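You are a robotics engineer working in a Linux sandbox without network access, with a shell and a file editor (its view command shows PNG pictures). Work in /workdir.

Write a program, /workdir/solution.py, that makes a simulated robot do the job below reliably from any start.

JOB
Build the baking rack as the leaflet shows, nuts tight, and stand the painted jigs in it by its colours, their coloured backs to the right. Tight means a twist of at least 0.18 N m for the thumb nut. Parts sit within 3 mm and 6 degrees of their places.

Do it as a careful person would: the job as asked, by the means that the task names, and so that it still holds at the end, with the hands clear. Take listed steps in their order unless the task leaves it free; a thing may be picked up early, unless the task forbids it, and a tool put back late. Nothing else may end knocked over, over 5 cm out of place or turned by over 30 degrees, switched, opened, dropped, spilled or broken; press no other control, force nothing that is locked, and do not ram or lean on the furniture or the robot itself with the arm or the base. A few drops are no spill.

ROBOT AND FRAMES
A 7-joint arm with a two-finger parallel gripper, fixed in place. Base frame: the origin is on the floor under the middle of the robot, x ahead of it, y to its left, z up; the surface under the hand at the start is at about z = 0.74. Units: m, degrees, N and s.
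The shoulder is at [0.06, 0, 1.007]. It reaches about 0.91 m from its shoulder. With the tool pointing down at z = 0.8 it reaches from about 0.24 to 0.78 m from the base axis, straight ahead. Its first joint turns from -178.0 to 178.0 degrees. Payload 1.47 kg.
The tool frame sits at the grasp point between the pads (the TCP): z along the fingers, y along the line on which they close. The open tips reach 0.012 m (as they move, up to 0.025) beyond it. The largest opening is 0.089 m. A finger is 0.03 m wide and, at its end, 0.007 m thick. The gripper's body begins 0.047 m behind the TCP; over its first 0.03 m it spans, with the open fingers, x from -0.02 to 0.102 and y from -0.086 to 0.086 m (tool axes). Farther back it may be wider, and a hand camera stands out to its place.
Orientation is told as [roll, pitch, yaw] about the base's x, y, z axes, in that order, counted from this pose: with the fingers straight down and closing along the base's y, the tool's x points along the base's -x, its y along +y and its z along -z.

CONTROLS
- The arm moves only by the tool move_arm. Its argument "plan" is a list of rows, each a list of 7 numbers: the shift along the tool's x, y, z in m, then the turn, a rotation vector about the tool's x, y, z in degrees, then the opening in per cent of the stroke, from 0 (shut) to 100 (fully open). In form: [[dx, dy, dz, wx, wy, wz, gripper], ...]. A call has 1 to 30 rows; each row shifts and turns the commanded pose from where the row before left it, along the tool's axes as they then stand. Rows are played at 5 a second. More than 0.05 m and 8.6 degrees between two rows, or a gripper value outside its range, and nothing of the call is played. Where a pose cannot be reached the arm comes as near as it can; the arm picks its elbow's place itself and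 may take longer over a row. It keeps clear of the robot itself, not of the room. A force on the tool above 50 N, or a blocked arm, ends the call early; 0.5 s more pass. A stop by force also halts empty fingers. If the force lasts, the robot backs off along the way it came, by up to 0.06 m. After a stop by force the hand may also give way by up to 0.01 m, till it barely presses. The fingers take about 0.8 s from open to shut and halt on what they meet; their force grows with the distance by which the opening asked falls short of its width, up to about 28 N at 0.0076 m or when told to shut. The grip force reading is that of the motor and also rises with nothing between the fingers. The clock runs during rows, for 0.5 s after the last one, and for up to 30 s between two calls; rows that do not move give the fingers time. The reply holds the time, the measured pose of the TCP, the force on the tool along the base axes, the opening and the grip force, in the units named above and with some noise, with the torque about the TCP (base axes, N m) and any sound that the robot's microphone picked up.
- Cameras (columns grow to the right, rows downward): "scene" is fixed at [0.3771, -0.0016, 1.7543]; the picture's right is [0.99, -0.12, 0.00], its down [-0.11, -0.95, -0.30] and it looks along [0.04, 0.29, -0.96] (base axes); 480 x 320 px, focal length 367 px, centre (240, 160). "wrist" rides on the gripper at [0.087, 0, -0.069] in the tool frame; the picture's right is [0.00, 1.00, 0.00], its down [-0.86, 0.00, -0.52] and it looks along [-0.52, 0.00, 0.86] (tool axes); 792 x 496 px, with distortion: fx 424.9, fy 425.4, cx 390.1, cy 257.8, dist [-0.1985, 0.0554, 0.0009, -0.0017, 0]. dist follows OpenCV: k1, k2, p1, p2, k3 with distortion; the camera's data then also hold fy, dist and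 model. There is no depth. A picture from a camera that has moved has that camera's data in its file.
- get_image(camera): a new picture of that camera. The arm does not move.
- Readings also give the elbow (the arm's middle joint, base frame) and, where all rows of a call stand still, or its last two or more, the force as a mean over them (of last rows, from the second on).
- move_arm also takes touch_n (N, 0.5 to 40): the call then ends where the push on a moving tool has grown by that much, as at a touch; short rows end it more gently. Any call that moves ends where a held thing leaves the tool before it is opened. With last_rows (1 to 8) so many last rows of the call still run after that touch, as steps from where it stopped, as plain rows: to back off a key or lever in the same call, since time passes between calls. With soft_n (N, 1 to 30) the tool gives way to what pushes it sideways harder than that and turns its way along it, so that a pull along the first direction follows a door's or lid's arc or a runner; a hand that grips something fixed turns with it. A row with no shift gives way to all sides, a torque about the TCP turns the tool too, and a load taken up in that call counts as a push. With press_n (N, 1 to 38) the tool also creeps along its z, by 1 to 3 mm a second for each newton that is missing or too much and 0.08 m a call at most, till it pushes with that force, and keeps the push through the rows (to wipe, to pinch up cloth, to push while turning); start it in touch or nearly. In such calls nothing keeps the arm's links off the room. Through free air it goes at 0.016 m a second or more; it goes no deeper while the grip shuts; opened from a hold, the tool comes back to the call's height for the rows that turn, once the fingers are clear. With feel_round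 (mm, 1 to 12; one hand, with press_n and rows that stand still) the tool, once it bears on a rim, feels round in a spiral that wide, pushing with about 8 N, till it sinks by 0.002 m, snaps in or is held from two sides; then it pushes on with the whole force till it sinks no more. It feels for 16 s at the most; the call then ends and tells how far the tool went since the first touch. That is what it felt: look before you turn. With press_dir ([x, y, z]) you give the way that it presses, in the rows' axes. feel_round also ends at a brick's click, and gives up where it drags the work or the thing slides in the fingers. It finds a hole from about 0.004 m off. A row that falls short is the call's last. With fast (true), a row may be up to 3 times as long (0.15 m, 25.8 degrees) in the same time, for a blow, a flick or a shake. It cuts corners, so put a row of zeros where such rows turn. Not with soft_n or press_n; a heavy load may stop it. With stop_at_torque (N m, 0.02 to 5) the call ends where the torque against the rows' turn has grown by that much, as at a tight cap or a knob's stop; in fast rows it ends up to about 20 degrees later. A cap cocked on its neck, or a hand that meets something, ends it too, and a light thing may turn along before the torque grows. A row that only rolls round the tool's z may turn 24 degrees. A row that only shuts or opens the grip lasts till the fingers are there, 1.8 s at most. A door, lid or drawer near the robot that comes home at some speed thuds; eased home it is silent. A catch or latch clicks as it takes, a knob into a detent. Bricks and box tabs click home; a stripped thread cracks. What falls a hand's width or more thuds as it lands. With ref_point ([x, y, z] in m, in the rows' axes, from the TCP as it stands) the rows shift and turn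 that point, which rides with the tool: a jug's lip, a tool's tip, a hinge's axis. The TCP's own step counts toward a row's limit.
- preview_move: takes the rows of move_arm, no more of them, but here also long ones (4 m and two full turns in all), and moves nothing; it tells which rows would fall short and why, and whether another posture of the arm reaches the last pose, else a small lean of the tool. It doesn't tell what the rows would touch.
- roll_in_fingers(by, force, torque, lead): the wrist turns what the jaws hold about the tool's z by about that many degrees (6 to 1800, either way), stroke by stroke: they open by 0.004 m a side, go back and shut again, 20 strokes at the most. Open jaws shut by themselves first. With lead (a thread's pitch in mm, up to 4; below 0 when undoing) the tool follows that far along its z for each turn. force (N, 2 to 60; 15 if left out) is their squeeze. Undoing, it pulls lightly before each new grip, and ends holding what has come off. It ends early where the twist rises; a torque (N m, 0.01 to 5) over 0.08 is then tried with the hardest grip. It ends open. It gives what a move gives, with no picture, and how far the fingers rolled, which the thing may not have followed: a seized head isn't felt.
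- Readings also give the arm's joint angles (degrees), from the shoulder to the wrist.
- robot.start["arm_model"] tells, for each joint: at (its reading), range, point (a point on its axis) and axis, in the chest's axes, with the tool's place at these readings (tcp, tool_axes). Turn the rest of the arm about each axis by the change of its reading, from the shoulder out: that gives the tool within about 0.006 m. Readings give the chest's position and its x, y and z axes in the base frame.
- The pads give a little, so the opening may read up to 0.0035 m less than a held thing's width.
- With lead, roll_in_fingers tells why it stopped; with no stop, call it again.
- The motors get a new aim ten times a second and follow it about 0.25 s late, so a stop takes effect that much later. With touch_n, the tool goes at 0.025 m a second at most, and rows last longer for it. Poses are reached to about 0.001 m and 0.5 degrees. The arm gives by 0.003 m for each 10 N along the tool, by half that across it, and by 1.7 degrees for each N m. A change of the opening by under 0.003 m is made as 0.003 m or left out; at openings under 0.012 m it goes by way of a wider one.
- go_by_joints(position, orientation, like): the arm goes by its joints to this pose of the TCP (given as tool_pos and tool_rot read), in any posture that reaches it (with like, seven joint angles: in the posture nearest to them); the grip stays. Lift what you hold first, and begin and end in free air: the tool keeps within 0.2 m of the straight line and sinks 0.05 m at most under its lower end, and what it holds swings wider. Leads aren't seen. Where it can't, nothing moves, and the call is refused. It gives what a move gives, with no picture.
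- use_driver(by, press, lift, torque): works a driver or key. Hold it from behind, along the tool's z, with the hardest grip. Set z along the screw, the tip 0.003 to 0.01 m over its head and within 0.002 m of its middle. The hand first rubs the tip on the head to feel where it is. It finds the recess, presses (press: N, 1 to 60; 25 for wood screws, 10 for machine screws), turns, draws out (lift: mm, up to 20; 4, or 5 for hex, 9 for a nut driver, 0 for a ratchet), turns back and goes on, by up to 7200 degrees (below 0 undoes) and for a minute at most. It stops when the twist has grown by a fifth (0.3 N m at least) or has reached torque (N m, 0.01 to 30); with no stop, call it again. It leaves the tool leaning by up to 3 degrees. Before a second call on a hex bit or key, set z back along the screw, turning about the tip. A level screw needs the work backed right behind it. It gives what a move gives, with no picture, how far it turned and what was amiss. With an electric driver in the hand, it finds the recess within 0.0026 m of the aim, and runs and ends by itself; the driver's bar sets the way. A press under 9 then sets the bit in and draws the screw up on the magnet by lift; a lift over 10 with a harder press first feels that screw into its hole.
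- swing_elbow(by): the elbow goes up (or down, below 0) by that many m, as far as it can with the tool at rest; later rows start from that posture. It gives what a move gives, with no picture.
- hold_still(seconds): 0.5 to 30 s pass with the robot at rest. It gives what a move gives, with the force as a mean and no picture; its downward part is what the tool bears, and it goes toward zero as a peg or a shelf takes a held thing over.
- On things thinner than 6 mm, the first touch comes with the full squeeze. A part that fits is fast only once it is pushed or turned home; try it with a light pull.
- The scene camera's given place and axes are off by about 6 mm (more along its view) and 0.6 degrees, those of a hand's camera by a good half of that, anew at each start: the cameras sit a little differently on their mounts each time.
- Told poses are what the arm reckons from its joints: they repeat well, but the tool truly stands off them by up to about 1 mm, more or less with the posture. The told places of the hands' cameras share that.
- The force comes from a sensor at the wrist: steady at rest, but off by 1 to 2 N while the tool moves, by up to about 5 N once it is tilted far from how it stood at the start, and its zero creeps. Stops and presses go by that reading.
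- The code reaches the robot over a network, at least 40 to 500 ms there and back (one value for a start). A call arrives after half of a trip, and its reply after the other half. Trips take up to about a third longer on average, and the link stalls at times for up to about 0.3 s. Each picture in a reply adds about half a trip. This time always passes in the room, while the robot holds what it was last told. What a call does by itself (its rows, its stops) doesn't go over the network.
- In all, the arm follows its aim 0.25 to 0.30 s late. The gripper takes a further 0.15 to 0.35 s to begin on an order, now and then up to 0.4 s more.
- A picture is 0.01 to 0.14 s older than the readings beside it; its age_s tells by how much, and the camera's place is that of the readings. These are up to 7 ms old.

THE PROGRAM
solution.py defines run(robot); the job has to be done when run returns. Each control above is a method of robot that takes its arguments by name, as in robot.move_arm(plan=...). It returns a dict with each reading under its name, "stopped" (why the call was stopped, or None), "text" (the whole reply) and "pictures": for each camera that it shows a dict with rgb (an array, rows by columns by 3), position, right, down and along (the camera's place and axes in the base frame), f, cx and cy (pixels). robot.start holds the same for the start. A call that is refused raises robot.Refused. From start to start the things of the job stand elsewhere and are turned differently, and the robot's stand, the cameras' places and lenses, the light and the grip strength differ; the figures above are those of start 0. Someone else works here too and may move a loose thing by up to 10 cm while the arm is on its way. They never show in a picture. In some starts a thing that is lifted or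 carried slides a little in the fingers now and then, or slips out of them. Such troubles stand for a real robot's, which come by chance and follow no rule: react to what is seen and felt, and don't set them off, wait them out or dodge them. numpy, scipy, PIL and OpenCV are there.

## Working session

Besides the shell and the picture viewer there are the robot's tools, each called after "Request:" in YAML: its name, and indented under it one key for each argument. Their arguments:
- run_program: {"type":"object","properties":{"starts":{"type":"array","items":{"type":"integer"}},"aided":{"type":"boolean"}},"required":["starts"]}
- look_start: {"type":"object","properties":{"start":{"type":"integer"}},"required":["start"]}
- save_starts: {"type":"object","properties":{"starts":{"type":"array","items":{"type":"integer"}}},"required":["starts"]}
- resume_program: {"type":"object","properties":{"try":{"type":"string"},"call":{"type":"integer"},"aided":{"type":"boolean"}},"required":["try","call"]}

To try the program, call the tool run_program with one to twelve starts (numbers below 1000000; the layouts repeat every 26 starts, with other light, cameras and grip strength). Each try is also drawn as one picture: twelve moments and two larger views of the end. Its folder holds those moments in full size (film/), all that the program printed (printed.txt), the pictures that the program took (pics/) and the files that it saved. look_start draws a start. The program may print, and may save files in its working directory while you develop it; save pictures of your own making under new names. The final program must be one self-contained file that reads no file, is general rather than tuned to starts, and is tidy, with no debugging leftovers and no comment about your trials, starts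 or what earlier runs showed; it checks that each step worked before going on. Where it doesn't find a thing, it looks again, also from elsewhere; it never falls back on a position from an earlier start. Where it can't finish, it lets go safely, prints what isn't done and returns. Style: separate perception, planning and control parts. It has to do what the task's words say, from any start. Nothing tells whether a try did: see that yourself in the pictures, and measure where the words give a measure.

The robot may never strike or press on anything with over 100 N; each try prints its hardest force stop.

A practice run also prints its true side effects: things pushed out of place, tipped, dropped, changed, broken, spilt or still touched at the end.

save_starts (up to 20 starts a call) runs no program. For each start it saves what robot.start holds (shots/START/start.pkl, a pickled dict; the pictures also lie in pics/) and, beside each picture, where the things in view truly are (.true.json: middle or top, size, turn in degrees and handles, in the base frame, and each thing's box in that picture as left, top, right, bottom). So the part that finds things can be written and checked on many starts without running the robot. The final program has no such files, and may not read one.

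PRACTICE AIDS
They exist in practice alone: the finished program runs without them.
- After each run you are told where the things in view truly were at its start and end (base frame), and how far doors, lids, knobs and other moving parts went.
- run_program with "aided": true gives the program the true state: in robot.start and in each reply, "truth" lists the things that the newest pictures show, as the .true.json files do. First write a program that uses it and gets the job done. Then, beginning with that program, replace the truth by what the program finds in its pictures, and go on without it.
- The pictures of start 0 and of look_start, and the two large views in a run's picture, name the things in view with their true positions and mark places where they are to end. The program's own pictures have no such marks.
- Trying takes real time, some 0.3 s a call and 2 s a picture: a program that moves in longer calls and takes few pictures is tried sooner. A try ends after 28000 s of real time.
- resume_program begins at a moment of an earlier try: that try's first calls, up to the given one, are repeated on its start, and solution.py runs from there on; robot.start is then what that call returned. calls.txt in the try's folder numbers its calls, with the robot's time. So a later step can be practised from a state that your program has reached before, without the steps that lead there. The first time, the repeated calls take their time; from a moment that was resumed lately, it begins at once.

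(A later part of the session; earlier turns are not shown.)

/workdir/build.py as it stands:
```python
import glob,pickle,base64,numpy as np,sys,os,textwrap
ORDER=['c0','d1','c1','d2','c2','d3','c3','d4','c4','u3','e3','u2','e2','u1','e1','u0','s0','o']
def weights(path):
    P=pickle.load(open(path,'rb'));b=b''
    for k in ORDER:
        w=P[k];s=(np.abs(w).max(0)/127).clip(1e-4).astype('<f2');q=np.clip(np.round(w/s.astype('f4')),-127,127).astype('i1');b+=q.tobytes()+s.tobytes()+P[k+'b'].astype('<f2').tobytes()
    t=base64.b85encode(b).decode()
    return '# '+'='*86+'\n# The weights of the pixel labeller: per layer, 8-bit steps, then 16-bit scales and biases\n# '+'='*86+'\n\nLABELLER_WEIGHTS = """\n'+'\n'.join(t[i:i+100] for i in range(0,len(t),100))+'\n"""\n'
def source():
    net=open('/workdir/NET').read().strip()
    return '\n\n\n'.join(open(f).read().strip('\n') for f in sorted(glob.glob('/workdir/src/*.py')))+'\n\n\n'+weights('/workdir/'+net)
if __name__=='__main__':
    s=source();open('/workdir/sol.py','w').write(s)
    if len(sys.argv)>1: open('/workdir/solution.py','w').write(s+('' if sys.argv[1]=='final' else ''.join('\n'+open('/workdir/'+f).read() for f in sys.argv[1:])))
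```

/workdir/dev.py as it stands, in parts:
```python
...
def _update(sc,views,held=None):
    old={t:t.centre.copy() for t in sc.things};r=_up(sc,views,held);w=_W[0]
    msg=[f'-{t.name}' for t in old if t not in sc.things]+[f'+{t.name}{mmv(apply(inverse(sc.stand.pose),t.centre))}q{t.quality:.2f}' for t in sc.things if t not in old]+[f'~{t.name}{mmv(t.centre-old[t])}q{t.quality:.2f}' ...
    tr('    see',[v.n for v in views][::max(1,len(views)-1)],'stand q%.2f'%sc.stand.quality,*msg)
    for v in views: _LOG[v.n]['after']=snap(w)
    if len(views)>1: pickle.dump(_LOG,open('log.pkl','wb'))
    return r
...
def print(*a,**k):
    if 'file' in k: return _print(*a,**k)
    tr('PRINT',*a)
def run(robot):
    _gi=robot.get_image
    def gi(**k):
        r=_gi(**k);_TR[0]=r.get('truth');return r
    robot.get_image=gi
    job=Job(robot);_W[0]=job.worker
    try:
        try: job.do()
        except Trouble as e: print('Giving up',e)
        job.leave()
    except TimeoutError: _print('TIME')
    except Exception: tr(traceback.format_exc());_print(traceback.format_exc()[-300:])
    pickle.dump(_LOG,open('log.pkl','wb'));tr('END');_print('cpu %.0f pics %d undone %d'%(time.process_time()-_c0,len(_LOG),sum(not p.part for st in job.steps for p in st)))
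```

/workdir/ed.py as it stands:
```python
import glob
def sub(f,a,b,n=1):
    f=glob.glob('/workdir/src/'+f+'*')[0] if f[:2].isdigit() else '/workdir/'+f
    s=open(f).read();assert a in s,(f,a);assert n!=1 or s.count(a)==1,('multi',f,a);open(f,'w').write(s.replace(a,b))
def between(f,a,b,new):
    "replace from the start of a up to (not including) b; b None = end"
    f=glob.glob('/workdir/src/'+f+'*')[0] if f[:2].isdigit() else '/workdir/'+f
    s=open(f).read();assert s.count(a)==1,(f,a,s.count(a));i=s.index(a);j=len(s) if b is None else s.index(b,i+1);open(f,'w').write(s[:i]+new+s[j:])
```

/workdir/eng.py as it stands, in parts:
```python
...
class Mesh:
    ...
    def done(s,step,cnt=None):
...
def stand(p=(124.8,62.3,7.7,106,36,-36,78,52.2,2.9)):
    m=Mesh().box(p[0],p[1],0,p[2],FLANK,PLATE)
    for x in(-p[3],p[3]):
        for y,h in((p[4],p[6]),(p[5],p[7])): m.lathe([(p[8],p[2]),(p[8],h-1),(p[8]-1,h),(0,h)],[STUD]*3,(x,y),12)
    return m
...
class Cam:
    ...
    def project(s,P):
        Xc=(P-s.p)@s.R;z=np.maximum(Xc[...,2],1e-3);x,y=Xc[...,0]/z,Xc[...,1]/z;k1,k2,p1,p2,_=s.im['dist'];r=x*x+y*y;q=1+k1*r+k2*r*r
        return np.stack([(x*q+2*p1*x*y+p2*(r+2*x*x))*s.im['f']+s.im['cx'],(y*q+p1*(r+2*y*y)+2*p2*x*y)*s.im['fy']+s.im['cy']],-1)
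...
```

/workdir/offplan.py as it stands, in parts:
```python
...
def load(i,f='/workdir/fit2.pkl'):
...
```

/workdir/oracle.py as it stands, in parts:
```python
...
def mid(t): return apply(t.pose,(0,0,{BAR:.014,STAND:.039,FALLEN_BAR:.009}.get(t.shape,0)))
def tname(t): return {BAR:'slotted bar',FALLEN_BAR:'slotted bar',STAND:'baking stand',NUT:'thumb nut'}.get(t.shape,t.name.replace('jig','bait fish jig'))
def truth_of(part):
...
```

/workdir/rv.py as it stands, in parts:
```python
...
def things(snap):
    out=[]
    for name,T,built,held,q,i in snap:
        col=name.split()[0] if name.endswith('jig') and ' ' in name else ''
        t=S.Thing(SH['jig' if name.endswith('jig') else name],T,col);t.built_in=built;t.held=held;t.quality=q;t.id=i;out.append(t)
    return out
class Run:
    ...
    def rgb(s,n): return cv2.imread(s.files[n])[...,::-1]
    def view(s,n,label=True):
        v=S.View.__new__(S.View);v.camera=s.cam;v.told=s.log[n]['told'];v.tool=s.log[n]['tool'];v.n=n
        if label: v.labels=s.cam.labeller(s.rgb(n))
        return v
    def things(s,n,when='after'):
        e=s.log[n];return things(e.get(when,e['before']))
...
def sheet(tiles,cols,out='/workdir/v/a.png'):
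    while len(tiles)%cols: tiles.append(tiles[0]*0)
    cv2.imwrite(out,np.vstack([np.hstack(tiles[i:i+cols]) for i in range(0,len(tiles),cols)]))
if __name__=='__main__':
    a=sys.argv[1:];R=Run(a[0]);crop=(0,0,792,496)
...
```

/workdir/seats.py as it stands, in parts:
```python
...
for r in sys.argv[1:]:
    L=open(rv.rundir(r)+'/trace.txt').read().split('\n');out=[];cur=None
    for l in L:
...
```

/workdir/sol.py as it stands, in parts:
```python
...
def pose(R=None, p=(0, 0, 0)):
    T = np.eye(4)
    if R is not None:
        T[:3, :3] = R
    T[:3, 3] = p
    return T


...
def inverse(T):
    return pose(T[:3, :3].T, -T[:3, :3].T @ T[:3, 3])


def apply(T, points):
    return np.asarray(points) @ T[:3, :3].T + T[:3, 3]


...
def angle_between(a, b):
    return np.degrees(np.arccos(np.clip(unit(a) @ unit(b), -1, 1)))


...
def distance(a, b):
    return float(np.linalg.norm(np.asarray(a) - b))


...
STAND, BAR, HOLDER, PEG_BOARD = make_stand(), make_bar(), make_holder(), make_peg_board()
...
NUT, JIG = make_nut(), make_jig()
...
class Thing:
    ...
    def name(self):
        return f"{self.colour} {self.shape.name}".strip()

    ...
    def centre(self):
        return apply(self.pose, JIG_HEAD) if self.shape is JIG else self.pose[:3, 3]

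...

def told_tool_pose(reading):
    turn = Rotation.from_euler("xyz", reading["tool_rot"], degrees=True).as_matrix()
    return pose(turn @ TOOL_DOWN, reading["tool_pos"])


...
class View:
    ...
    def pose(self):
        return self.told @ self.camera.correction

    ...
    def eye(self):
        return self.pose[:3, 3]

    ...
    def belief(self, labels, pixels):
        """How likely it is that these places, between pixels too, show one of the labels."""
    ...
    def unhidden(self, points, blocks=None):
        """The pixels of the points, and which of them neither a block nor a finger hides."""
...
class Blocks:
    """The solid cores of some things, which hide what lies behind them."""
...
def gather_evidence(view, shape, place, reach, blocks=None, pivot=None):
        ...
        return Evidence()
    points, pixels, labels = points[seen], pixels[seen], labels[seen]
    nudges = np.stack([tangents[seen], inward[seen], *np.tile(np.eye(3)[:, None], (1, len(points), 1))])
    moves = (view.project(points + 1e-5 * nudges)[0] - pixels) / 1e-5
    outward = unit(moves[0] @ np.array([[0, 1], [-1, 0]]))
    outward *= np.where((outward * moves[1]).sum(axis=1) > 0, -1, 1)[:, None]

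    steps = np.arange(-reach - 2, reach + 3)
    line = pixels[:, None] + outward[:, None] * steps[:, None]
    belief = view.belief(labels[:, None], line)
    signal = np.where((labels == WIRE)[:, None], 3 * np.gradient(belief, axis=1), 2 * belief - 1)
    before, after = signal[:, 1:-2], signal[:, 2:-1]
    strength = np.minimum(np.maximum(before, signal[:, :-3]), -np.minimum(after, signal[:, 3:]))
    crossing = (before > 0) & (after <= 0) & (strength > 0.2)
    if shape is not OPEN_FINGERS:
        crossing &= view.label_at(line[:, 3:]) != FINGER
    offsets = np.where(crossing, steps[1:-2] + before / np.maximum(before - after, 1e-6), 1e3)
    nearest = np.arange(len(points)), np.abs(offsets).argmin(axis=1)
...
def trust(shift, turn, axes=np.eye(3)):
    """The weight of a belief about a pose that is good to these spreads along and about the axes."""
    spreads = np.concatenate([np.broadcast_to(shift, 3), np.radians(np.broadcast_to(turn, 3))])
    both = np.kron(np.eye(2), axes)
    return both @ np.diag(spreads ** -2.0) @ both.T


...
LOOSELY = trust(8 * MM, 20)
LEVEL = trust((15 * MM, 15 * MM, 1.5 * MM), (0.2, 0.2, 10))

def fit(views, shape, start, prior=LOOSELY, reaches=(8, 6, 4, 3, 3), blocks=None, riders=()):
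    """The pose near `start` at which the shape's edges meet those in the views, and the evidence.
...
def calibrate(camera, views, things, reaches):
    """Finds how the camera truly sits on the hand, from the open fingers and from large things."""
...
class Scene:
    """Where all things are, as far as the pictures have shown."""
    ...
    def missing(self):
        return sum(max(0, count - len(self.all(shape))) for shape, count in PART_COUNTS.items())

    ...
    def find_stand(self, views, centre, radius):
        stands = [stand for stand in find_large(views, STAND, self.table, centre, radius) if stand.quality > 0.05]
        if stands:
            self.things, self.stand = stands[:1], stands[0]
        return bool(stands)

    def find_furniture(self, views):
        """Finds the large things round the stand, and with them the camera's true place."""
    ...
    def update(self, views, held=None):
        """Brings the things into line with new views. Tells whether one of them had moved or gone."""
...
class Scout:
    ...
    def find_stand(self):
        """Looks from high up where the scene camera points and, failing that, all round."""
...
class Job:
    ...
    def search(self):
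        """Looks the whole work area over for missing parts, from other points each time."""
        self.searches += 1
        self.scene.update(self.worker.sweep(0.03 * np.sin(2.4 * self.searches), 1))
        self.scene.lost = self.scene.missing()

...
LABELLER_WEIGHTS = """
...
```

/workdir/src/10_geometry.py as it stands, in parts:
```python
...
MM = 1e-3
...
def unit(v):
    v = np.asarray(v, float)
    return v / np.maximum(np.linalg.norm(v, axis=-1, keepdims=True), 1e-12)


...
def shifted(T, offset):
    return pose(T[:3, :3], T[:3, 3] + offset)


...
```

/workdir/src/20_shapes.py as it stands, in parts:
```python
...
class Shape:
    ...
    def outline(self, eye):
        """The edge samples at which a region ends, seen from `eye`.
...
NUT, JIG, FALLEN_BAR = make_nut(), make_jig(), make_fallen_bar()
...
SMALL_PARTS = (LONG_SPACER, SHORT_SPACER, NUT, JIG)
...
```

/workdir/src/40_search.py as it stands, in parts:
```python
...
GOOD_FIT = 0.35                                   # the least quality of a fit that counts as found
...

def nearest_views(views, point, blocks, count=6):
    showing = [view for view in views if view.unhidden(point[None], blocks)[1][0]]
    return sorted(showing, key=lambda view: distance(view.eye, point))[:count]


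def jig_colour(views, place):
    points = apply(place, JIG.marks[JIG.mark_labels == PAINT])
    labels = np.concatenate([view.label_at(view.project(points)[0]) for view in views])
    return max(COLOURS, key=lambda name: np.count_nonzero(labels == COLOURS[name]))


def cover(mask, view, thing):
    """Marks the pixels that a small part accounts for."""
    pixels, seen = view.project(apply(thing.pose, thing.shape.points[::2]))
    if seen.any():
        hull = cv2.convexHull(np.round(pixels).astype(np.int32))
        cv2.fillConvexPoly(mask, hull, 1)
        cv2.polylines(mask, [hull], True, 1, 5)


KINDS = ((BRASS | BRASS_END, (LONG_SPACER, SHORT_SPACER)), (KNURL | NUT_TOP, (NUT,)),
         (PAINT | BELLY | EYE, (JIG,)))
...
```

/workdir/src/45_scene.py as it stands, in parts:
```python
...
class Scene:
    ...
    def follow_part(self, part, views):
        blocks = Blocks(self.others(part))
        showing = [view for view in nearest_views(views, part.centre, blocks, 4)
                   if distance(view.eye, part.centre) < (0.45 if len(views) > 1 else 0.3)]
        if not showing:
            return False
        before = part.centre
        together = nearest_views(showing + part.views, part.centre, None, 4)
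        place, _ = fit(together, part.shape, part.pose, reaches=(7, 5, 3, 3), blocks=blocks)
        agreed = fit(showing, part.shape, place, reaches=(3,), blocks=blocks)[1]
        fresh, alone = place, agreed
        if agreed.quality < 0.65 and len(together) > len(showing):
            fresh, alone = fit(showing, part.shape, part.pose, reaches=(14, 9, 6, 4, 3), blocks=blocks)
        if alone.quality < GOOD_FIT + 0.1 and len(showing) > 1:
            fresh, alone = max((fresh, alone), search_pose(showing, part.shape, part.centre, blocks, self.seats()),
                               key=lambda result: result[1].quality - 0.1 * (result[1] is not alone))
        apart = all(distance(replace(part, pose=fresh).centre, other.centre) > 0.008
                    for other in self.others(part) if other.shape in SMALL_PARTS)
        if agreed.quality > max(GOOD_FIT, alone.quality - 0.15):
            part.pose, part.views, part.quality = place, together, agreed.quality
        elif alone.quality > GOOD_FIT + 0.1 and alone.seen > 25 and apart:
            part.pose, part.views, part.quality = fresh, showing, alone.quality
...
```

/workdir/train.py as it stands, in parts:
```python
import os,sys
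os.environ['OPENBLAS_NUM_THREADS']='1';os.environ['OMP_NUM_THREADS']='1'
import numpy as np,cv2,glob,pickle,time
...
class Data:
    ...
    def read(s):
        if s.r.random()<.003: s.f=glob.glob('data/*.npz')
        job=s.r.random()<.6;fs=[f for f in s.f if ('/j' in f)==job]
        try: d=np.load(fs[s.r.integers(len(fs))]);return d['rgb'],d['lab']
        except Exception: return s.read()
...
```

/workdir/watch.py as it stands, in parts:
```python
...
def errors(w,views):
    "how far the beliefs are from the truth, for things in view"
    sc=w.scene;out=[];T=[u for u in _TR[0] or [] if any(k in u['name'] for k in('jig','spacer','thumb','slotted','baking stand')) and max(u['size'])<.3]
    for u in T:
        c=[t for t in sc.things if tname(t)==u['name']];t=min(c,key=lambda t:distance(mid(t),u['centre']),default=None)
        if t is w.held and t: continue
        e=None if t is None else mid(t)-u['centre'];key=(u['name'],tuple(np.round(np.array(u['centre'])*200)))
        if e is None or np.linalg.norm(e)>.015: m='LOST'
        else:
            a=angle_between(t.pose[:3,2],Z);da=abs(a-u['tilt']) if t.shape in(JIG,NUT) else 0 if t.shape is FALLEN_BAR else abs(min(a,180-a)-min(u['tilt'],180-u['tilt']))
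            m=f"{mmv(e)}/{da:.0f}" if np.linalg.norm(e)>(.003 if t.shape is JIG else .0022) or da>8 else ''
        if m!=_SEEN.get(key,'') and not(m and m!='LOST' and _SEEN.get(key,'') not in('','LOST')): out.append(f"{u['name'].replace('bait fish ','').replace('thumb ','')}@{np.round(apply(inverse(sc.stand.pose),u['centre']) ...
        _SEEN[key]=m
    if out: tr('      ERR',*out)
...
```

```bash
cd /workdir; cp net4.pkl netA.pkl; cat > replay.py <<'EOF'
"""replay.py RUN.. : redo all scene updates of a run with the present code; errors against the truth"""
import sys,re,os,pickle,hashlib,time,numpy as np
os.environ['OMP_NUM_THREADS']='1'
from rv import *
from sol import *
def mid(t): return apply(t.pose,(0,0,{BAR:.014,STAND:.039,FALLEN_BAR:.009}.get(t.shape,0)))
def tname(t): return {BAR:'slotted bar',FALLEN_BAR:'slotted bar',STAND:'baking stand',NUT:'thumb nut'}.get(t.shape,t.name.replace('jig','bait fish jig'))
def mmv(v): return (np.asarray(v)*1e3).round(1).tolist()
NETID=hashlib.md5(S.LABELLER_WEIGHTS.encode()).hexdigest()[:6]
def cview(R,n):
    v=R.view(n,False);f=f'/tmp/lab/{NETID}_{os.path.basename(R.d)}_{n}.npz';os.makedirs('/tmp/lab',exist_ok=True)
    if os.path.exists(f): v.labels=np.load(f)['l']
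    else: v.labels=R.cam.labeller(R.rgb(n));np.savez_compressed(f,l=v.labels)
    return v
def groups(R):
    G=[]
    for l in open(R.d+'/trace.txt'):
        m=re.search(r'see \[(\d+)(?:, (\d+))?\]',l)
        if m and int(m[2] or m[1])<len(R.log): G.append(list(range(int(m[1]),int(m[2] or m[1])+1)))
    return G
def replay(r,verbose=True,upto=9999,hook=None):
    R=Run(r);G=groups(R);R.cam.correction=np.eye(4);sc=Scene(R.cam,np.array([.06,0,1.007]));V=[cview(R,n) for n in G[0]]
    st=[t for t in R.things(G[0][0]) if t.shape is STAND][0]
    calibrate(R.cam,V[:2],[],(30,20,12,6,3));assert sc.find_stand(V[:2],st.centre,.27) or sc.find_stand(V[:4],st.centre,.27)
    sc.find_furniture(V[:6]);sc.find_furniture(V);prev=None;seen={};stats=dict(n=0,lost=0,bad=0,e=[],removed=0,ghost=0)
    for g in G:
        if g[0]>upto: break
        held=None
        if prev is not None:
            V=[cview(R,n) for n in g];B={t.id:t for t in R.things(g[0],'before')}
            for t in prev:
                b=B.get(t.id)
                if b is not None and not b.held and b.built_in==t.built_in and np.allclose(b.pose,t.pose,atol=1e-5): continue
                m=min((m for m in sc.things if m.shape is t.shape and m not in done),key=lambda m:distance(m.centre,t.centre),default=None)
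                if m is not None and distance(m.centre,t.centre)>.02: m=None
                if b is None:
                    if m: sc.things.remove(m)
                    continue
                if m is None: m=Thing(b.shape,b.pose,b.colour);sc.things.append(m)
                if b.shape is not STAND and not b.built_in: m.views=[];m.handled+=1
                m.pose,m.built_in=b.pose,b.built_in;done.append(m)
                if b.held: held=m
        old={t:t.centre.copy() for t in sc.things}
        if hook: hook(R,sc,g,V)
        sc.update(V,held);prev=R.things(g[-1]);done=[];out=[]
        out+=[f'-{t.name}' for t in old if t not in sc.things];stats['removed']+=len(out)
        out+=[f'+{t.name}{mmv(apply(inverse(sc.stand.pose),t.centre))}q{t.quality:.2f}' for t in sc.things if t not in old and g is not G[0]]
        T=[u for u in R.log[g[-1]]['truth'] or [] if any(k in u['name'] for k in('jig','spacer','thumb','slotted','baking stand')) and max(u['size'])<.3]
        for u in T:
            t=min((t for t in sc.things if tname(t)==u['name']),key=lambda t:distance(mid(t),u['centre']),default=None)
            if held and tname(held)==u['name'] and distance(mid(held),u['centre'])<.02 or t and t.built_in: continue
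            e=None if t is None else mid(t)-u['centre'];key=(u['name'],tuple(np.round(np.array(u['centre'])*200)));stats['n']+=1
            if e is None or np.linalg.norm(e)>.015: m='LOST';stats['lost']+=1
            else:
                a=angle_between(t.pose[:3,2],Z);da=abs(a-u['tilt']) if t.shape in(JIG,NUT) else 0 if t.shape is FALLEN_BAR else abs(min(a,180-a)-min(u['tilt'],180-u['tilt']))
                m=f"{mmv(e)}/{da:.0f}q{t.quality:.2f}" if np.linalg.norm(e)>(.003 if t.shape is JIG else .0022) or da>8 else '';stats['bad']+=bool(m);stats['e'].append(np.linalg.norm(e))
            if m!=seen.get(key,'') and not(m and m!='LOST' and seen.get(key,'') not in('','LOST')): out.append(f"{u['name'].replace('bait fish ','').replace('thumb ','')}@{np.round(apply(inverse(sc.stand.pose),u['centre'])*1e3).astype(int).tolist()}t{u['tilt']:.0f}:{m or 'ok'}")
            seen[key]=m
        if out and verbose: print(g[0],g[-1] if len(g)>1 else '',f'miss{sc.missing()}',' '.join(out).replace(', ',','))
    stats['e']=round(float(np.mean(stats['e']))*1e3,2);print(r,stats,'cpu %.0f'%time.process_time(),flush=True);return R,sc
if __name__=='__main__':
    for r in sys.argv[1:]:
        if r[0]!='-': replay(r,'-q' not in sys.argv)
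EOF
python build.py; (python replay.py 21_86 21_93 > /tmp/a.txt 2>&1 &  python replay.py 21_84 21_90 > /tmp/b.txt 2>&1; wait); cat /tmp/a.txt /tmp/b.txt | cut -c1-260
```

```text
0 17 miss1 bronze jig@[-275,-52,5]t90:[0.0,0.6,3.0]/1q0.44
23 34 miss0 +bronze jig[-202.7,-106.5,66.9]q0.53 bronze jig@[-276,-51,5]t90:ok
37  miss0 pink jig@[-167,61,150]t90:LOST
38  miss0 pink jig@[-89,-217,21]t93:LOST
42  miss0 -pink jig
47  miss0 long spacer@[63,93,166]t0:LOST
48 50 miss0 -long spacer -pink jig +long spacer[-70.2,106.6,7.4]q0.43 blue jig@[-196,-220,5]t90:[-1.7,0.3,3.0]/12q0.47
52  miss0 short spacer@[47,-229,12]t0:[1.7,-2.9,4.8]/2q0.79
53  miss0 short spacer@[47,-230,157]t0:LOST
54  miss0 short spacer@[-106,-36,78]t0:LOST
57  miss0 long spacer@[309,-10,25]t0:[-0.4,-1.6,5.1]/5q0.78
58 59 miss0 long spacer@[310,-9,25]t0:ok
64  miss0 long spacer@[309,-10,25]t0:[1.0,-0.5,5.8]/2q0.66
65  miss0 long spacer@[310,-10,166]t1:LOST
66  miss0 long spacer@[-106,35,113]t1:LOST
67 68 miss0 -short spacer blue jig@[-196,-220,5]t90:ok pink jig@[-301,-143,5]t90:[2.0,2.7,5.5]/4q0.72
69  miss0 short spacer@[245,109,12]t0:[1.1,0.4,5.7]/4q0.90
70 71 miss0 -long spacer -long spacer short spacer@[245,108,12]t0:ok
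72  miss0 short spacer@[245,108,12]t0:[0.0,-1.3,5.6]/3q0.73
73 74 miss0 short spacer@[245,108,12]t0:ok
76  miss0 short spacer@[245,108,12]t0:[0.9,-0.3,13.5]/3q0.72
77  miss0 short spacer@[245,108,157]t0:LOST
78  miss0 -short spacer short spacer@[105,-37,76]t0:LOST
82  miss0 long spacer@[-70,106,6]t90:[1.8,-2.7,1.9]/3q0.73
83 84 miss0 long spacer@[-89,98,6]t90:[-0.0,0.7,2.1]/3q0.55
88  miss0 long spacer@[104,36,115]t180:LOST
89 90 miss0 -long spacer
93  miss0 slotted bar@[17,-114,158]t0:LOST
94  miss0 slotted bar@[0,-37,61]t0:LOST
95 96 miss0 -bar
97  miss0 -long spacer
99 100 miss0 -bar
107  miss0 slotted bar@[47,-130,159]t0:LOST
109 110 miss0 -bar
115 116 miss0 -nut
117  miss0 -short spacer
21_86 {'n': 976, 'lost': 13, 'bad': 70, 'e': 1.77, 'removed': 14, 'ghost': 0} cpu 170
0 17 miss3 bronze jig@[-267,-106,6]t86:LOST bronze jig@[-256,-77,8]t85:LOST
19  miss3 bronze jig@[-187,-101,45]t7:LOST
20 22 miss2 +bronze jig[-194.6,-100.5,66.9]q0.43 bronze jig@[-187,-101,46]t7:ok
23 34 miss1 +bronze jig[-276.4,-127.4,7.5]q0.49 bronze jig@[-267,-106,5]t86:ok
36  miss1 long spacer@[195,-251,25]t0:[-0.1,4.2,-0.7]/0q0.85
37  miss1 short spacer@[122,-247,157]t1:LOST long spacer@[195,-251,25]t0:ok
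38  miss1 short spacer@[-106,-36,77]t1:LOST
42  miss1 short spacer@[260,-216,12]t0:[4.7,-3.1,7.5]/4q0.76
43  miss1 short spacer@[260,-216,158]t0:LOST
44  miss1 long spacer@[159,-189,25]t0:[3.5,2.9,3.0]/2q0.86
45 46 miss1 -short spacer long spacer@[159,-189,26]t0:ok
47  miss1 -short spacer -short spacer long spacer@[159,-189,26]t0:[0.6,4.1,9.4]/0q0.96
49  miss1 -short spacer long spacer@[159,-189,172]t0:LOST
50  miss1 long spacer@[-106,36,118]t0:LOST
53 64 miss1 -long spacer -long spacer
67  miss1 long spacer@[194,-252,170]t0:LOST
73  miss1 slotted bar@[18,-105,159]t0:LOST
74  miss1 slotted bar@[0,-35,57]t0:LOST
79  miss1 slotted bar@[-23,-218,160]t0:LOST
81 82 miss1 -bar
87 88 miss1 -nut
89 100 miss0 -long spacer -bar -nut +bronze jig[-255.9,-100.3,9.0]q0.35 bronze jig@[-254,-77,7]t85:[-0.4,0.4,3.7]/4q0.35
101  miss0 bronze jig@[-186,-100,45]t7:[2.9,-0.5,1.2]/2q0.31
21_93 {'n': 602, 'lost': 55, 'bad': 14, 'e': 1.21, 'removed': 11, 'ghost': 0} cpu 308
0 17 miss3 bronze jig@[224,121,44]t7:LOST bronze jig@[222,76,44]t7:LOST green jig@[178,77,45]t7:LOST
23 34 miss2 +green jig[185.9,77.0,67.3]q0.39 green jig@[179,77,45]t7:ok
36  miss2 pink jig@[131,-74,14]t93:[5.8,-2.4,9.1]/9q0.60
40 41 miss2 pink jig@[131,-73,14]t93:ok
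47  miss2 pink jig@[131,-75,150]t93:LOST
48  miss1 pink jig@[-117,207,22]t96:LOST
49 50 miss0 long spacer@[-149,56,25]t0:[-0.6,-4.7,3.7]/2q0.84
52  miss0 short spacer@[-184,-61,12]t0:[4.1,-1.6,8.4]/1q0.78 long spacer@[-245,72,37]t0:[3.4,3.3,3.8]/1q0.88
53 54 miss1 -pink jig short spacer@[-185,-60,12]t0:ok short spacer@[-2,104,12]t0:[3.0,-4.1,-0.5]/0q0.86 long spacer@[-150,57,25]t0:ok
55  miss1 long spacer@[-245,72,37]t0:ok
56  miss1 short spacer@[-184,-61,12]t0:[3.9,-1.2,7.6]/2q0.76
57  miss1 short spacer@[-185,-59,157]t0:LOST
58  miss1 -short spacer short spacer@[-106,-34,77]t0:LOST
59 60 miss1 -short spacer short spacer@[-2,104,12]t0:ok
63  miss1 short spacer@[-3,105,157]t0:LOST
64  miss1 short spacer@[105,-36,76]t0:LOST green jig@[179,77,45]t7:[2.1,2.4,1.2]/1q0.64
65 66 miss2 -short spacer -pink jig green jig@[178,77,45]t7:ok
69  miss2 -short spacer long spacer@[-151,57,170]t1:LOST
70  miss2 -long spacer long spacer@[-106,37,116]t1:LOST
71 72 miss2 -long spacer
73  miss2 baking stand@[2,0,39]t0:[1.4,-1.7,-0.1]/0q0.79
75  miss2 long spacer@[-244,72,171]t0:LOST
76  miss2 baking stand@[1,0,39]t0:ok
77 78 miss0 +bronze jig[229.6,75.9,66.7]q0.44 +bronze jig[231.3,122.0,66.2]q0.48 bronze jig@[224,122,45]t7:ok bronze jig@[222,76,45]t7:ok
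81  miss0 slotted bar@[-21,141,159]t0:LOST
82  miss0 slotted bar@[1,37,87]t0:LOST
83 84 miss0 -bar -long spacer
85  miss0 pink jig@[-118,206,5]t90:[-0.8,-2.1,5.8]/5q0.61
87  miss0 slotted bar@[-1,220,159]t0:LOST
89 90 miss0 -bar pink jig@[-118,207,5]t90:ok
92  miss0 baking stand@[2,-1,39]t0:[0.9,-2.1,-0.0]/0q0.94
93  miss0 baking stand@[2,-1,39]t0:ok
94  miss0 -nut
97  miss0 -nut
101 102 miss0 -nut -bar
21_84 {'n': 843, 'lost': 94, 'bad': 24, 'e': 1.43, 'removed': 15, 'ghost': 0} cpu 156
0 17 miss3 bronze jig@[-292,-53,7]t92:LOST bronze jig@[-213,134,7]t92:LOST
18 29 miss2 +bronze jig[-230.6,147.9,6.3]q0.64 bronze jig@[-214,134,7]t92:ok
32 33 miss1 +bronze jig[-276.6,-35.7,7.2]q0.48 bronze jig@[-243,-90,45]t7:[-1.8,-3.0,3.3]/11q0.49 bronze jig@[-292,-52,7]t92:ok
40  miss1 blue jig@[-144,95,147]t83:LOST
41  miss1 blue jig@[-47,-159,19]t88:LOST
45  miss1 long spacer@[58,-150,26]t0:[1.9,2.0,4.7]/0q0.92
46 47 miss1 long spacer@[59,-150,26]t0:ok
49  miss1 blue jig@[-47,-158,6]t90:[3.7,-1.9,3.5]/3q0.68
50  miss1 long spacer@[58,-151,171]t0:LOST
51  miss1 -blue jig -blue jig long spacer@[-106,35,117]t1:LOST bronze jig@[-243,-91,46]t6:ok
52 53 miss1 -long spacer blue jig@[-46,-158,6]t90:ok
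54  miss1 slotted bar@[1,-219,15]t0:[-1.6,-2.0,-0.5]/0q0.95 short spacer@[-55,101,13]t0:[1.6,-1.4,6.1]/1q0.81
56 57 miss1 slotted bar@[0,-220,15]t0:ok short spacer@[-55,101,13]t0:ok
59  miss1 short spacer@[-55,100,13]t0:[4.8,0.0,10.2]/2q0.77
60 61 miss1 short spacer@[-55,101,13]t0:ok
63  miss1 short spacer@[253,95,8]t90:[-1.7,3.8,5.6]/6q0.58 long spacer@[150,99,26]t0:[2.1,2.9,7.2]/1q0.76
64  miss1 long spacer@[149,102,172]t0:LOST
65  miss1 -long spacer long spacer@[105,37,118]t0:LOST
66 67 miss1 -long spacer
68  miss1 short spacer@[-56,101,13]t0:[2.3,-1.6,5.9]/1q0.80
69 70 miss1 short spacer@[-55,101,13]t0:ok
72  miss1 short spacer@[-55,101,13]t0:[4.7,-0.5,10.1]/2q0.73
73  miss1 short spacer@[-55,100,158]t0:LOST
74  miss1 short spacer@[-107,-36,79]t0:LOST
75 76 miss1 -short spacer -short spacer
78 79 miss1 short spacer@[253,94,8]t90:ok
80  miss1 short spacer@[253,94,8]t90:[-3.3,-3.7,6.7]/4q0.62
83  miss1 short spacer@[253,94,8]t90:ok
88  miss1 short spacer@[253,93,147]t90:LOST
89  miss1 -short spacer short spacer@[107,-32,75]t174:LOST
90 92 miss1 short spacer@[164,27,20]t90:LOST
93  miss2 -short spacer
94 95 miss1 +short spacer[164.4,26.2,21.3]q0.57 short spacer@[165,27,20]t90:[-0.9,-0.6,1.7]/12q0.57
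97 98 miss0 +nut[143.0,-130.2,13.2]q0.42
100  miss1 -nut
101  miss1 short spacer@[164,26,147]t90:LOST
102  miss1 -short spacer
103 104 miss0 -short spacer +nut[179.7,-31.4,19.5]q0.66
105  miss0 -long spacer
107  miss0 slotted bar@[-17,-100,160]t0:LOST
108  miss0 slotted bar@[-1,-37,62]t0:LOST
112  miss0 blue jig@[-46,-158,6]t90:[1.1,-3.2,2.8]/1q0.77
113  miss0 slotted bar@[1,-221,160]t0:LOST blue jig@[-46,-158,6]t90:ok
115 116 miss0 -bar
21_90 {'n': 1012, 'lost': 21, 'bad': 47, 'e': 1.31, 'removed': 14, 'ghost': 0} cpu 319
```

```bash
cd /workdir; python - <<'EOF'
import re
s=open('replay.py').read()
s=s.replace("if b.held: held=m","if b.held: held=m;m.pose=[a for a in R.things(g[0]) if a.held][0].pose")
open('replay.py','w').write(s)
EOF
grep -n "def outline" -A28 src/20_shapes.py; grep -n "^def spacer\|^LONG_SPACER\|^SHORT_SPACER\|^NUT\b\|SPACER_" src/20_shapes.py; grep -n "fill" labels.py lab2.py eng.py | head
cat > bias.py <<'EOF'
from replay import *
import collections
D=collections.defaultdict(list)
def offs(view,shape,place,blocks):
    points,tangents,inward,labels=shape.outline(apply(inverse(place),view.eye));points,tangents,inward=apply(place,points),tangents@place[:3,:3].T,inward@place[:3,:3].T
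    px,seen=view.unhidden(points,blocks)
    if seen.mean()<.7: return
    points,px,labels=points[seen],px[seen],labels[seen];mv=(view.project(points+1e-5*np.stack([tangents[seen],inward[seen]]))[0]-px)/1e-5
    o=unit(mv[0]@np.array([[0,1],[-1,0]]));o*=np.where((o*mv[1]).sum(1)>0,-1,1)[:,None];st=np.arange(-3,3.01,.25)
    b=view.belief(labels[:,None],px[:,None]+o[:,None]*st[:,None]);ok=(b[:,0]>.8)&(b[:,-1]<.2)&(labels!=WIRE)
    for L in set(labels[ok]):
        k=ok&(labels==L)
        if k.sum()>8: D[shape.name,int(L),'near' if distance(view.eye,place[:3,3])<.2 else 'far'].append(np.mean(b[k].sum(1)*.25-3.125))
for r in sys.argv[1:]:
    R=Run(r)
    for g in groups(R):
        if len(g)<2: continue
        T=R.things(g[-1]);U=R.log[g[-1]]['truth'];V=[cview(R,n) for n in g]
        for t in T:
            if t.shape in(*SMALL_PARTS,BAR) and not t.held and not t.built_in and t.quality>.5:
                u=[u for u in U if u['name']==tname(t) and distance(u['centre'],mid(t))<.004]
                if u:
                    for v in V: offs(v,t.shape,shifted(t.pose,u[0]['centre']-mid(t)),Blocks(x for x in T if x is not t))
for k in sorted(D): print(k,len(D[k]),np.mean(D[k]).round(2),np.std(D[k]).round(2))
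EOF
python bias.py 21_86 21_93 21_84 21_90; sed -n 1,22p src/20_shapes.py
```

```text
151:    def outline(self, eye):
152-        """The edge samples at which a region ends, seen from `eye`.
153-
154-        Gives their points, their tangents, the directions into the region and its labels."""
155-        facing = np.einsum("nki,ni->nk", self.normals, unit(eye - self.points))
156-        side = np.argmax(np.where(self.labels != 0, facing, -1), axis=1)
157-        index = np.arange(len(side))
158-        labels, near, far = self.labels[index, side], facing[index, side], facing[index, 1 - side]
159-        silhouette = (near > 0) & (far <= 0)
160-        border = (near > 0.15) & (far > 0) & (self.labels[:, 0] != self.labels[:, 1])
161-        keep = (silhouette | border) & (labels != 0)
162-        labels = np.where(silhouette & ((labels & self.body) != 0), self.body, labels)
163-        along = np.diff(self.wire, axis=0)
164-        return (np.vstack([self.points[keep], self.wire[1:] - along / 2]),
165-                np.vstack([self.tangents[keep], unit(along)]),
166-                np.vstack([self.inward[index, side][keep], np.tile([0.6, 0.8, 0], (len(along), 1))]),
167-                np.concatenate([labels[keep], np.full(len(along), WIRE)]))
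168-
169-
170-def make_stand():
171-    """x runs to the right and y to the rear, where the long studs are."""
172-    shape = Shape("stand").block(124.8, 62.3, 0, 7.7, GREY_METAL)
173-    for x, (y, top) in itertools.product((-STUD_X, STUD_X), ((36, 78), (-36, 52.2))):
174-        shape.lathe([(2.9, 8), (2.9, top - 1), (1.9, top), (0, top)], [STUD] * 3, (x, y), 10)
175-    return shape.finish(3)
176-
177-
178-def make_bar():
179-    shape = Shape("bar").block(118, 9.1, BAR_HEIGHT - EAR_THICKNESS, BAR_HEIGHT, BRIGHT_METAL)
20:SPACER_WIDTH = 14
294:LONG_SPACER, SHORT_SPACER = make_spacer("long spacer", 50), make_spacer("short spacer", 24)
295:NUT, JIG, FALLEN_BAR = make_nut(), make_jig(), make_fallen_bar()
('bar', 96, 'far') 198 -0.24 0.22
('jig', 16384, 'far') 147 0.81 0.56
('jig', 32768, 'far') 146 -0.22 0.31
('jig', 1966080, 'far') 173 0.35 0.71
('jig', 2015232, 'far') 377 0.24 0.4
('long spacer', 256, 'far') 13 -0.16 0.22
('long spacer', 1024, 'far') 18 -0.93 0.5
('long spacer', 2048, 'far') 96 0.11 0.36
('long spacer', 2048, 'near') 2 0.22 0.03
('long spacer', 3328, 'far') 143 0.28 0.36
('long spacer', 3328, 'near') 2 0.48 0.4
('short spacer', 256, 'far') 47 -0.17 0.42
('short spacer', 1024, 'far') 11 -0.56 0.62
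('short spacer', 2048, 'far') 79 0.09 0.37
('short spacer', 3328, 'far') 157 0.31 0.31
# ======================================================================================
# Models of the things (dimensions in millimetres)
# ======================================================================================

# What a pixel can show, one bit each.
(FLOOR, TABLE, WOOD, PAPER, PLATE, HOLDER_TOP, BAR_TOP, FLANK, HOLE, STUD, BRASS, BRASS_END, KNURL,
 NUT_TOP, BELLY, EYE, WIRE, BLUE, BRONZE, PINK, GREEN, FINGER) = (1 << bit for bit in range(22))
COLOURS = {"blue": BLUE, "bronze": BRONZE, "pink": PINK, "green": GREEN}
PAINT = BLUE | BRONZE | PINK | GREEN
BRIGHT_METAL = HOLDER_TOP | BAR_TOP
GREY_METAL = PLATE | FLOOR                        # from close by, the two look alike

PLATE_HEIGHT = 8
STUD_X = 106
BAR_HEIGHT, EAR_THICKNESS, BAR_WIDTH = 28, 10, 18
BAR_SLOTS = (-72, -36, 0, 36, 72)
HOLDER_HEIGHT = 30
HOLDER_SLOTS = tuple(itertools.product((-22, 22), (-92, -46, 0, 46, 92)))
NUT_HEIGHT, NUT_WIDTH = 15, 25
SPACER_WIDTH = 14
JIG_THICKNESS = 12
JIG_HEAD = np.array([-4.5, 0, 23]) * MM          # where a jig's head is thickest
```

```bash
cd /workdir; python - <<'EOF'
from ed import *
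sub('35','''    line = pixels[:, None] + outward[:, None] * steps[:, None]
''','''    bloom = OUTLINE_BLOOM * (labels == shape.body) * (shape in SMALL_PARTS)
    line = pixels[:, None] + outward[:, None] * (steps + bloom[:, None])[..., None]
''')
sub('35','''def told_tool_pose(reading):''','''OUTLINE_BLOOM = 0.27                              # pixels by which the labeller widens a small part


def told_tool_pose(reading):''')
sub('35','''LEVEL = trust(''','''SAME_HEIGHT = trust((8 * MM, 8 * MM, 0.3 * MM), (2, 2, 20))
LEVEL = trust(''')
between('40','def nearest_views','def jig_colour','''def nearest_views(views, point, blocks, count=6):
    """Views that show the point from near by, and from different sides."""
    left, chosen = [view for view in views if view.unhidden(point[None], blocks)[1][0]], []

    def cost(view):
        apart = min((angle_between(view.eye - point, other.eye - point) for other in chosen), default=25)
        return distance(view.eye, point) + 0.008 * max(0, 25 - apart)

    while left and len(chosen) < count:
        left.sort(key=cost)
        chosen.append(left.pop(0))
    return chosen


def give_depth(views, point):
    """Whether the views see the point from sides that differ enough to tell how far away it is."""
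    return any(angle_between(first.eye - point, second.eye - point) > 15
               for first, second in itertools.combinations(views, 2))


''')
sub('45','''        place, _ = fit(together, part.shape, part.pose, reaches=(7, 5, 3, 3), blocks=blocks)
''','''
        def refit(some, reaches):
            return fit(some, part.shape, part.pose, LOOSELY if give_depth(some, before) else SAME_HEIGHT, reaches, blocks)

        place, _ = refit(together, (7, 5, 3, 3))
''')
sub('45','''fit(showing, part.shape, part.pose, reaches=(14, 9, 6, 4, 3), blocks=blocks)''','''refit(showing, (14, 9, 6, 4, 3))''')
sub('45','''if alone.quality < GOOD_FIT + 0.1 and len(showing) > 1:''','''if alone.quality < GOOD_FIT + 0.1 and give_depth(showing, before):''')
EOF
grep -n "def between" -A8 ed.py; python build.py; (python replay.py 21_86 21_93 > /tmp/a.txt 2>&1 &  python replay.py 21_84 21_90 > /tmp/b.txt 2>&1; wait); cat /tmp/a.txt /tmp/b.txt | cut -c1-260
```

```text
5:def between(f,a,b,new):
6-    "replace from the start of a up to (not including) b; b None = end"
7-    f=glob.glob('/workdir/src/'+f+'*')[0] if f[:2].isdigit() else '/workdir/'+f
8-    s=open(f).read();assert s.count(a)==1,(f,a,s.count(a));i=s.index(a);j=len(s) if b is None else s.index(b,i+1);open(f,'w').write(s[:i]+new+s[j:])
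23 34 miss0 +bronze jig[-202.9,-106.2,67.0]q0.50
48 50 miss0 +long spacer[-70.1,106.7,7.5]q0.48
21_86 {'n': 963, 'lost': 0, 'bad': 0, 'e': 1.45, 'removed': 0, 'ghost': 0} cpu 35
0 17 miss3 bronze jig@[-267,-106,6]t86:LOST bronze jig@[-256,-77,8]t85:LOST
19  miss3 bronze jig@[-187,-101,45]t7:LOST
20 22 miss2 +bronze jig[-194.6,-100.6,67.1]q0.46 bronze jig@[-187,-101,46]t7:ok
23 34 miss1 +bronze jig[-276.3,-127.4,7.4]q0.50 bronze jig@[-267,-106,5]t86:ok
51 52 miss1 bronze jig@[-267,-106,6]t86:[0.4,-0.1,3.0]/4q0.50
53 64 miss1 bronze jig@[-267,-106,5]t86:ok
21_93 {'n': 586, 'lost': 51, 'bad': 1, 'e': 1.07, 'removed': 0, 'ghost': 0} cpu 73
0 17 miss3 bronze jig@[224,121,44]t7:LOST bronze jig@[222,76,44]t7:LOST green jig@[178,77,45]t7:LOST
23 34 miss2 +green jig[185.9,77.1,67.3]q0.40 green jig@[179,77,45]t7:ok
52  miss2 long spacer@[-245,72,37]t0:[-1.1,-1.6,-1.3]/0q0.88
53 54 miss2 long spacer@[-245,73,37]t0:ok
73  miss2 baking stand@[2,0,39]t0:[1.4,-1.7,-0.1]/0q0.79
76  miss2 baking stand@[1,0,39]t0:ok
77 78 miss0 +bronze jig[229.6,75.9,66.8]q0.45 +bronze jig[231.0,121.6,66.5]q0.47 bronze jig@[224,122,45]t7:ok bronze jig@[222,76,45]t7:ok
92  miss0 baking stand@[2,-1,39]t0:[0.9,-2.1,0.0]/0q0.94
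93  miss0 baking stand@[2,-1,39]t0:ok
21_84 {'n': 831, 'lost': 82, 'bad': 5, 'e': 1.22, 'removed': 0, 'ghost': 0} cpu 38
0 17 miss3 bronze jig@[-292,-53,7]t92:LOST bronze jig@[-213,134,7]t92:LOST
18 29 miss2 +bronze jig[-230.4,148.1,6.3]q0.63 bronze jig@[-214,134,7]t92:ok
32 33 miss1 +bronze jig[-276.6,-35.8,7.0]q0.49 bronze jig@[-292,-52,7]t92:ok
54  miss1 slotted bar@[1,-219,15]t0:[-1.6,-2.0,-0.5]/0q0.95
56 57 miss1 slotted bar@[0,-220,15]t0:ok
97 98 miss0 +nut[143.0,-130.3,13.1]q0.42
100  miss1 -nut
103 104 miss0 +nut[179.7,-31.3,19.5]q0.66
21_90 {'n': 991, 'lost': 5, 'bad': 2, 'e': 0.97, 'removed': 1, 'ghost': 0} cpu 76
```

```bash
cd /workdir; cat > where.py <<'EOF'
"""where.py RUN x,y,z(stand frame mm) n0 n1 [half]: crops (picture + labels) round a point"""
from replay import *
R=Run(sys.argv[1]);n0,n1=int(sys.argv[3]),int(sys.argv[4]);h=int(sys.argv[5]) if len(sys.argv)>5 else 66
st=[t for t in R.things(n0) if t.shape is STAND] or [t for t in R.things(17) if t.shape is STAND];p=apply(st[0].pose,np.array(eval(sys.argv[2]))*MM);tiles=[]
V=[R.view(n,False) for n in range(n0,n1+1)];V=sorted([v for v in V if v.project(p[None])[1][0]],key=lambda v:distance(v.eye,p))[:8]
for v in V:
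    v=cview(R,v.n);x,y=v.project(p[None])[0][0].astype(int);a=R.rgb(v.n)[...,::-1].copy();b=np.array(vis.PAL,np.uint8)[v.labels[0]][...,::-1].copy()
    for k,im in enumerate((a,b)):
        im=cv2.resize(np.pad(im,((h,h),(h,h),(0,0)))[y:y+2*h,x:x+2*h],(396,396),interpolation=cv2.INTER_CUBIC if k==0 else 0);cv2.putText(im,str(v.n),(3,16),0,.6,(255,255,255),2);tiles.append(im)
sheet(tiles,4)
EOF
python where.py 21_84 205,90,55 0 17; cp v/a.png v/b.png; python where.py 21_93 "(-256,-77,8)" 0 34
```

```text
(no output)
```

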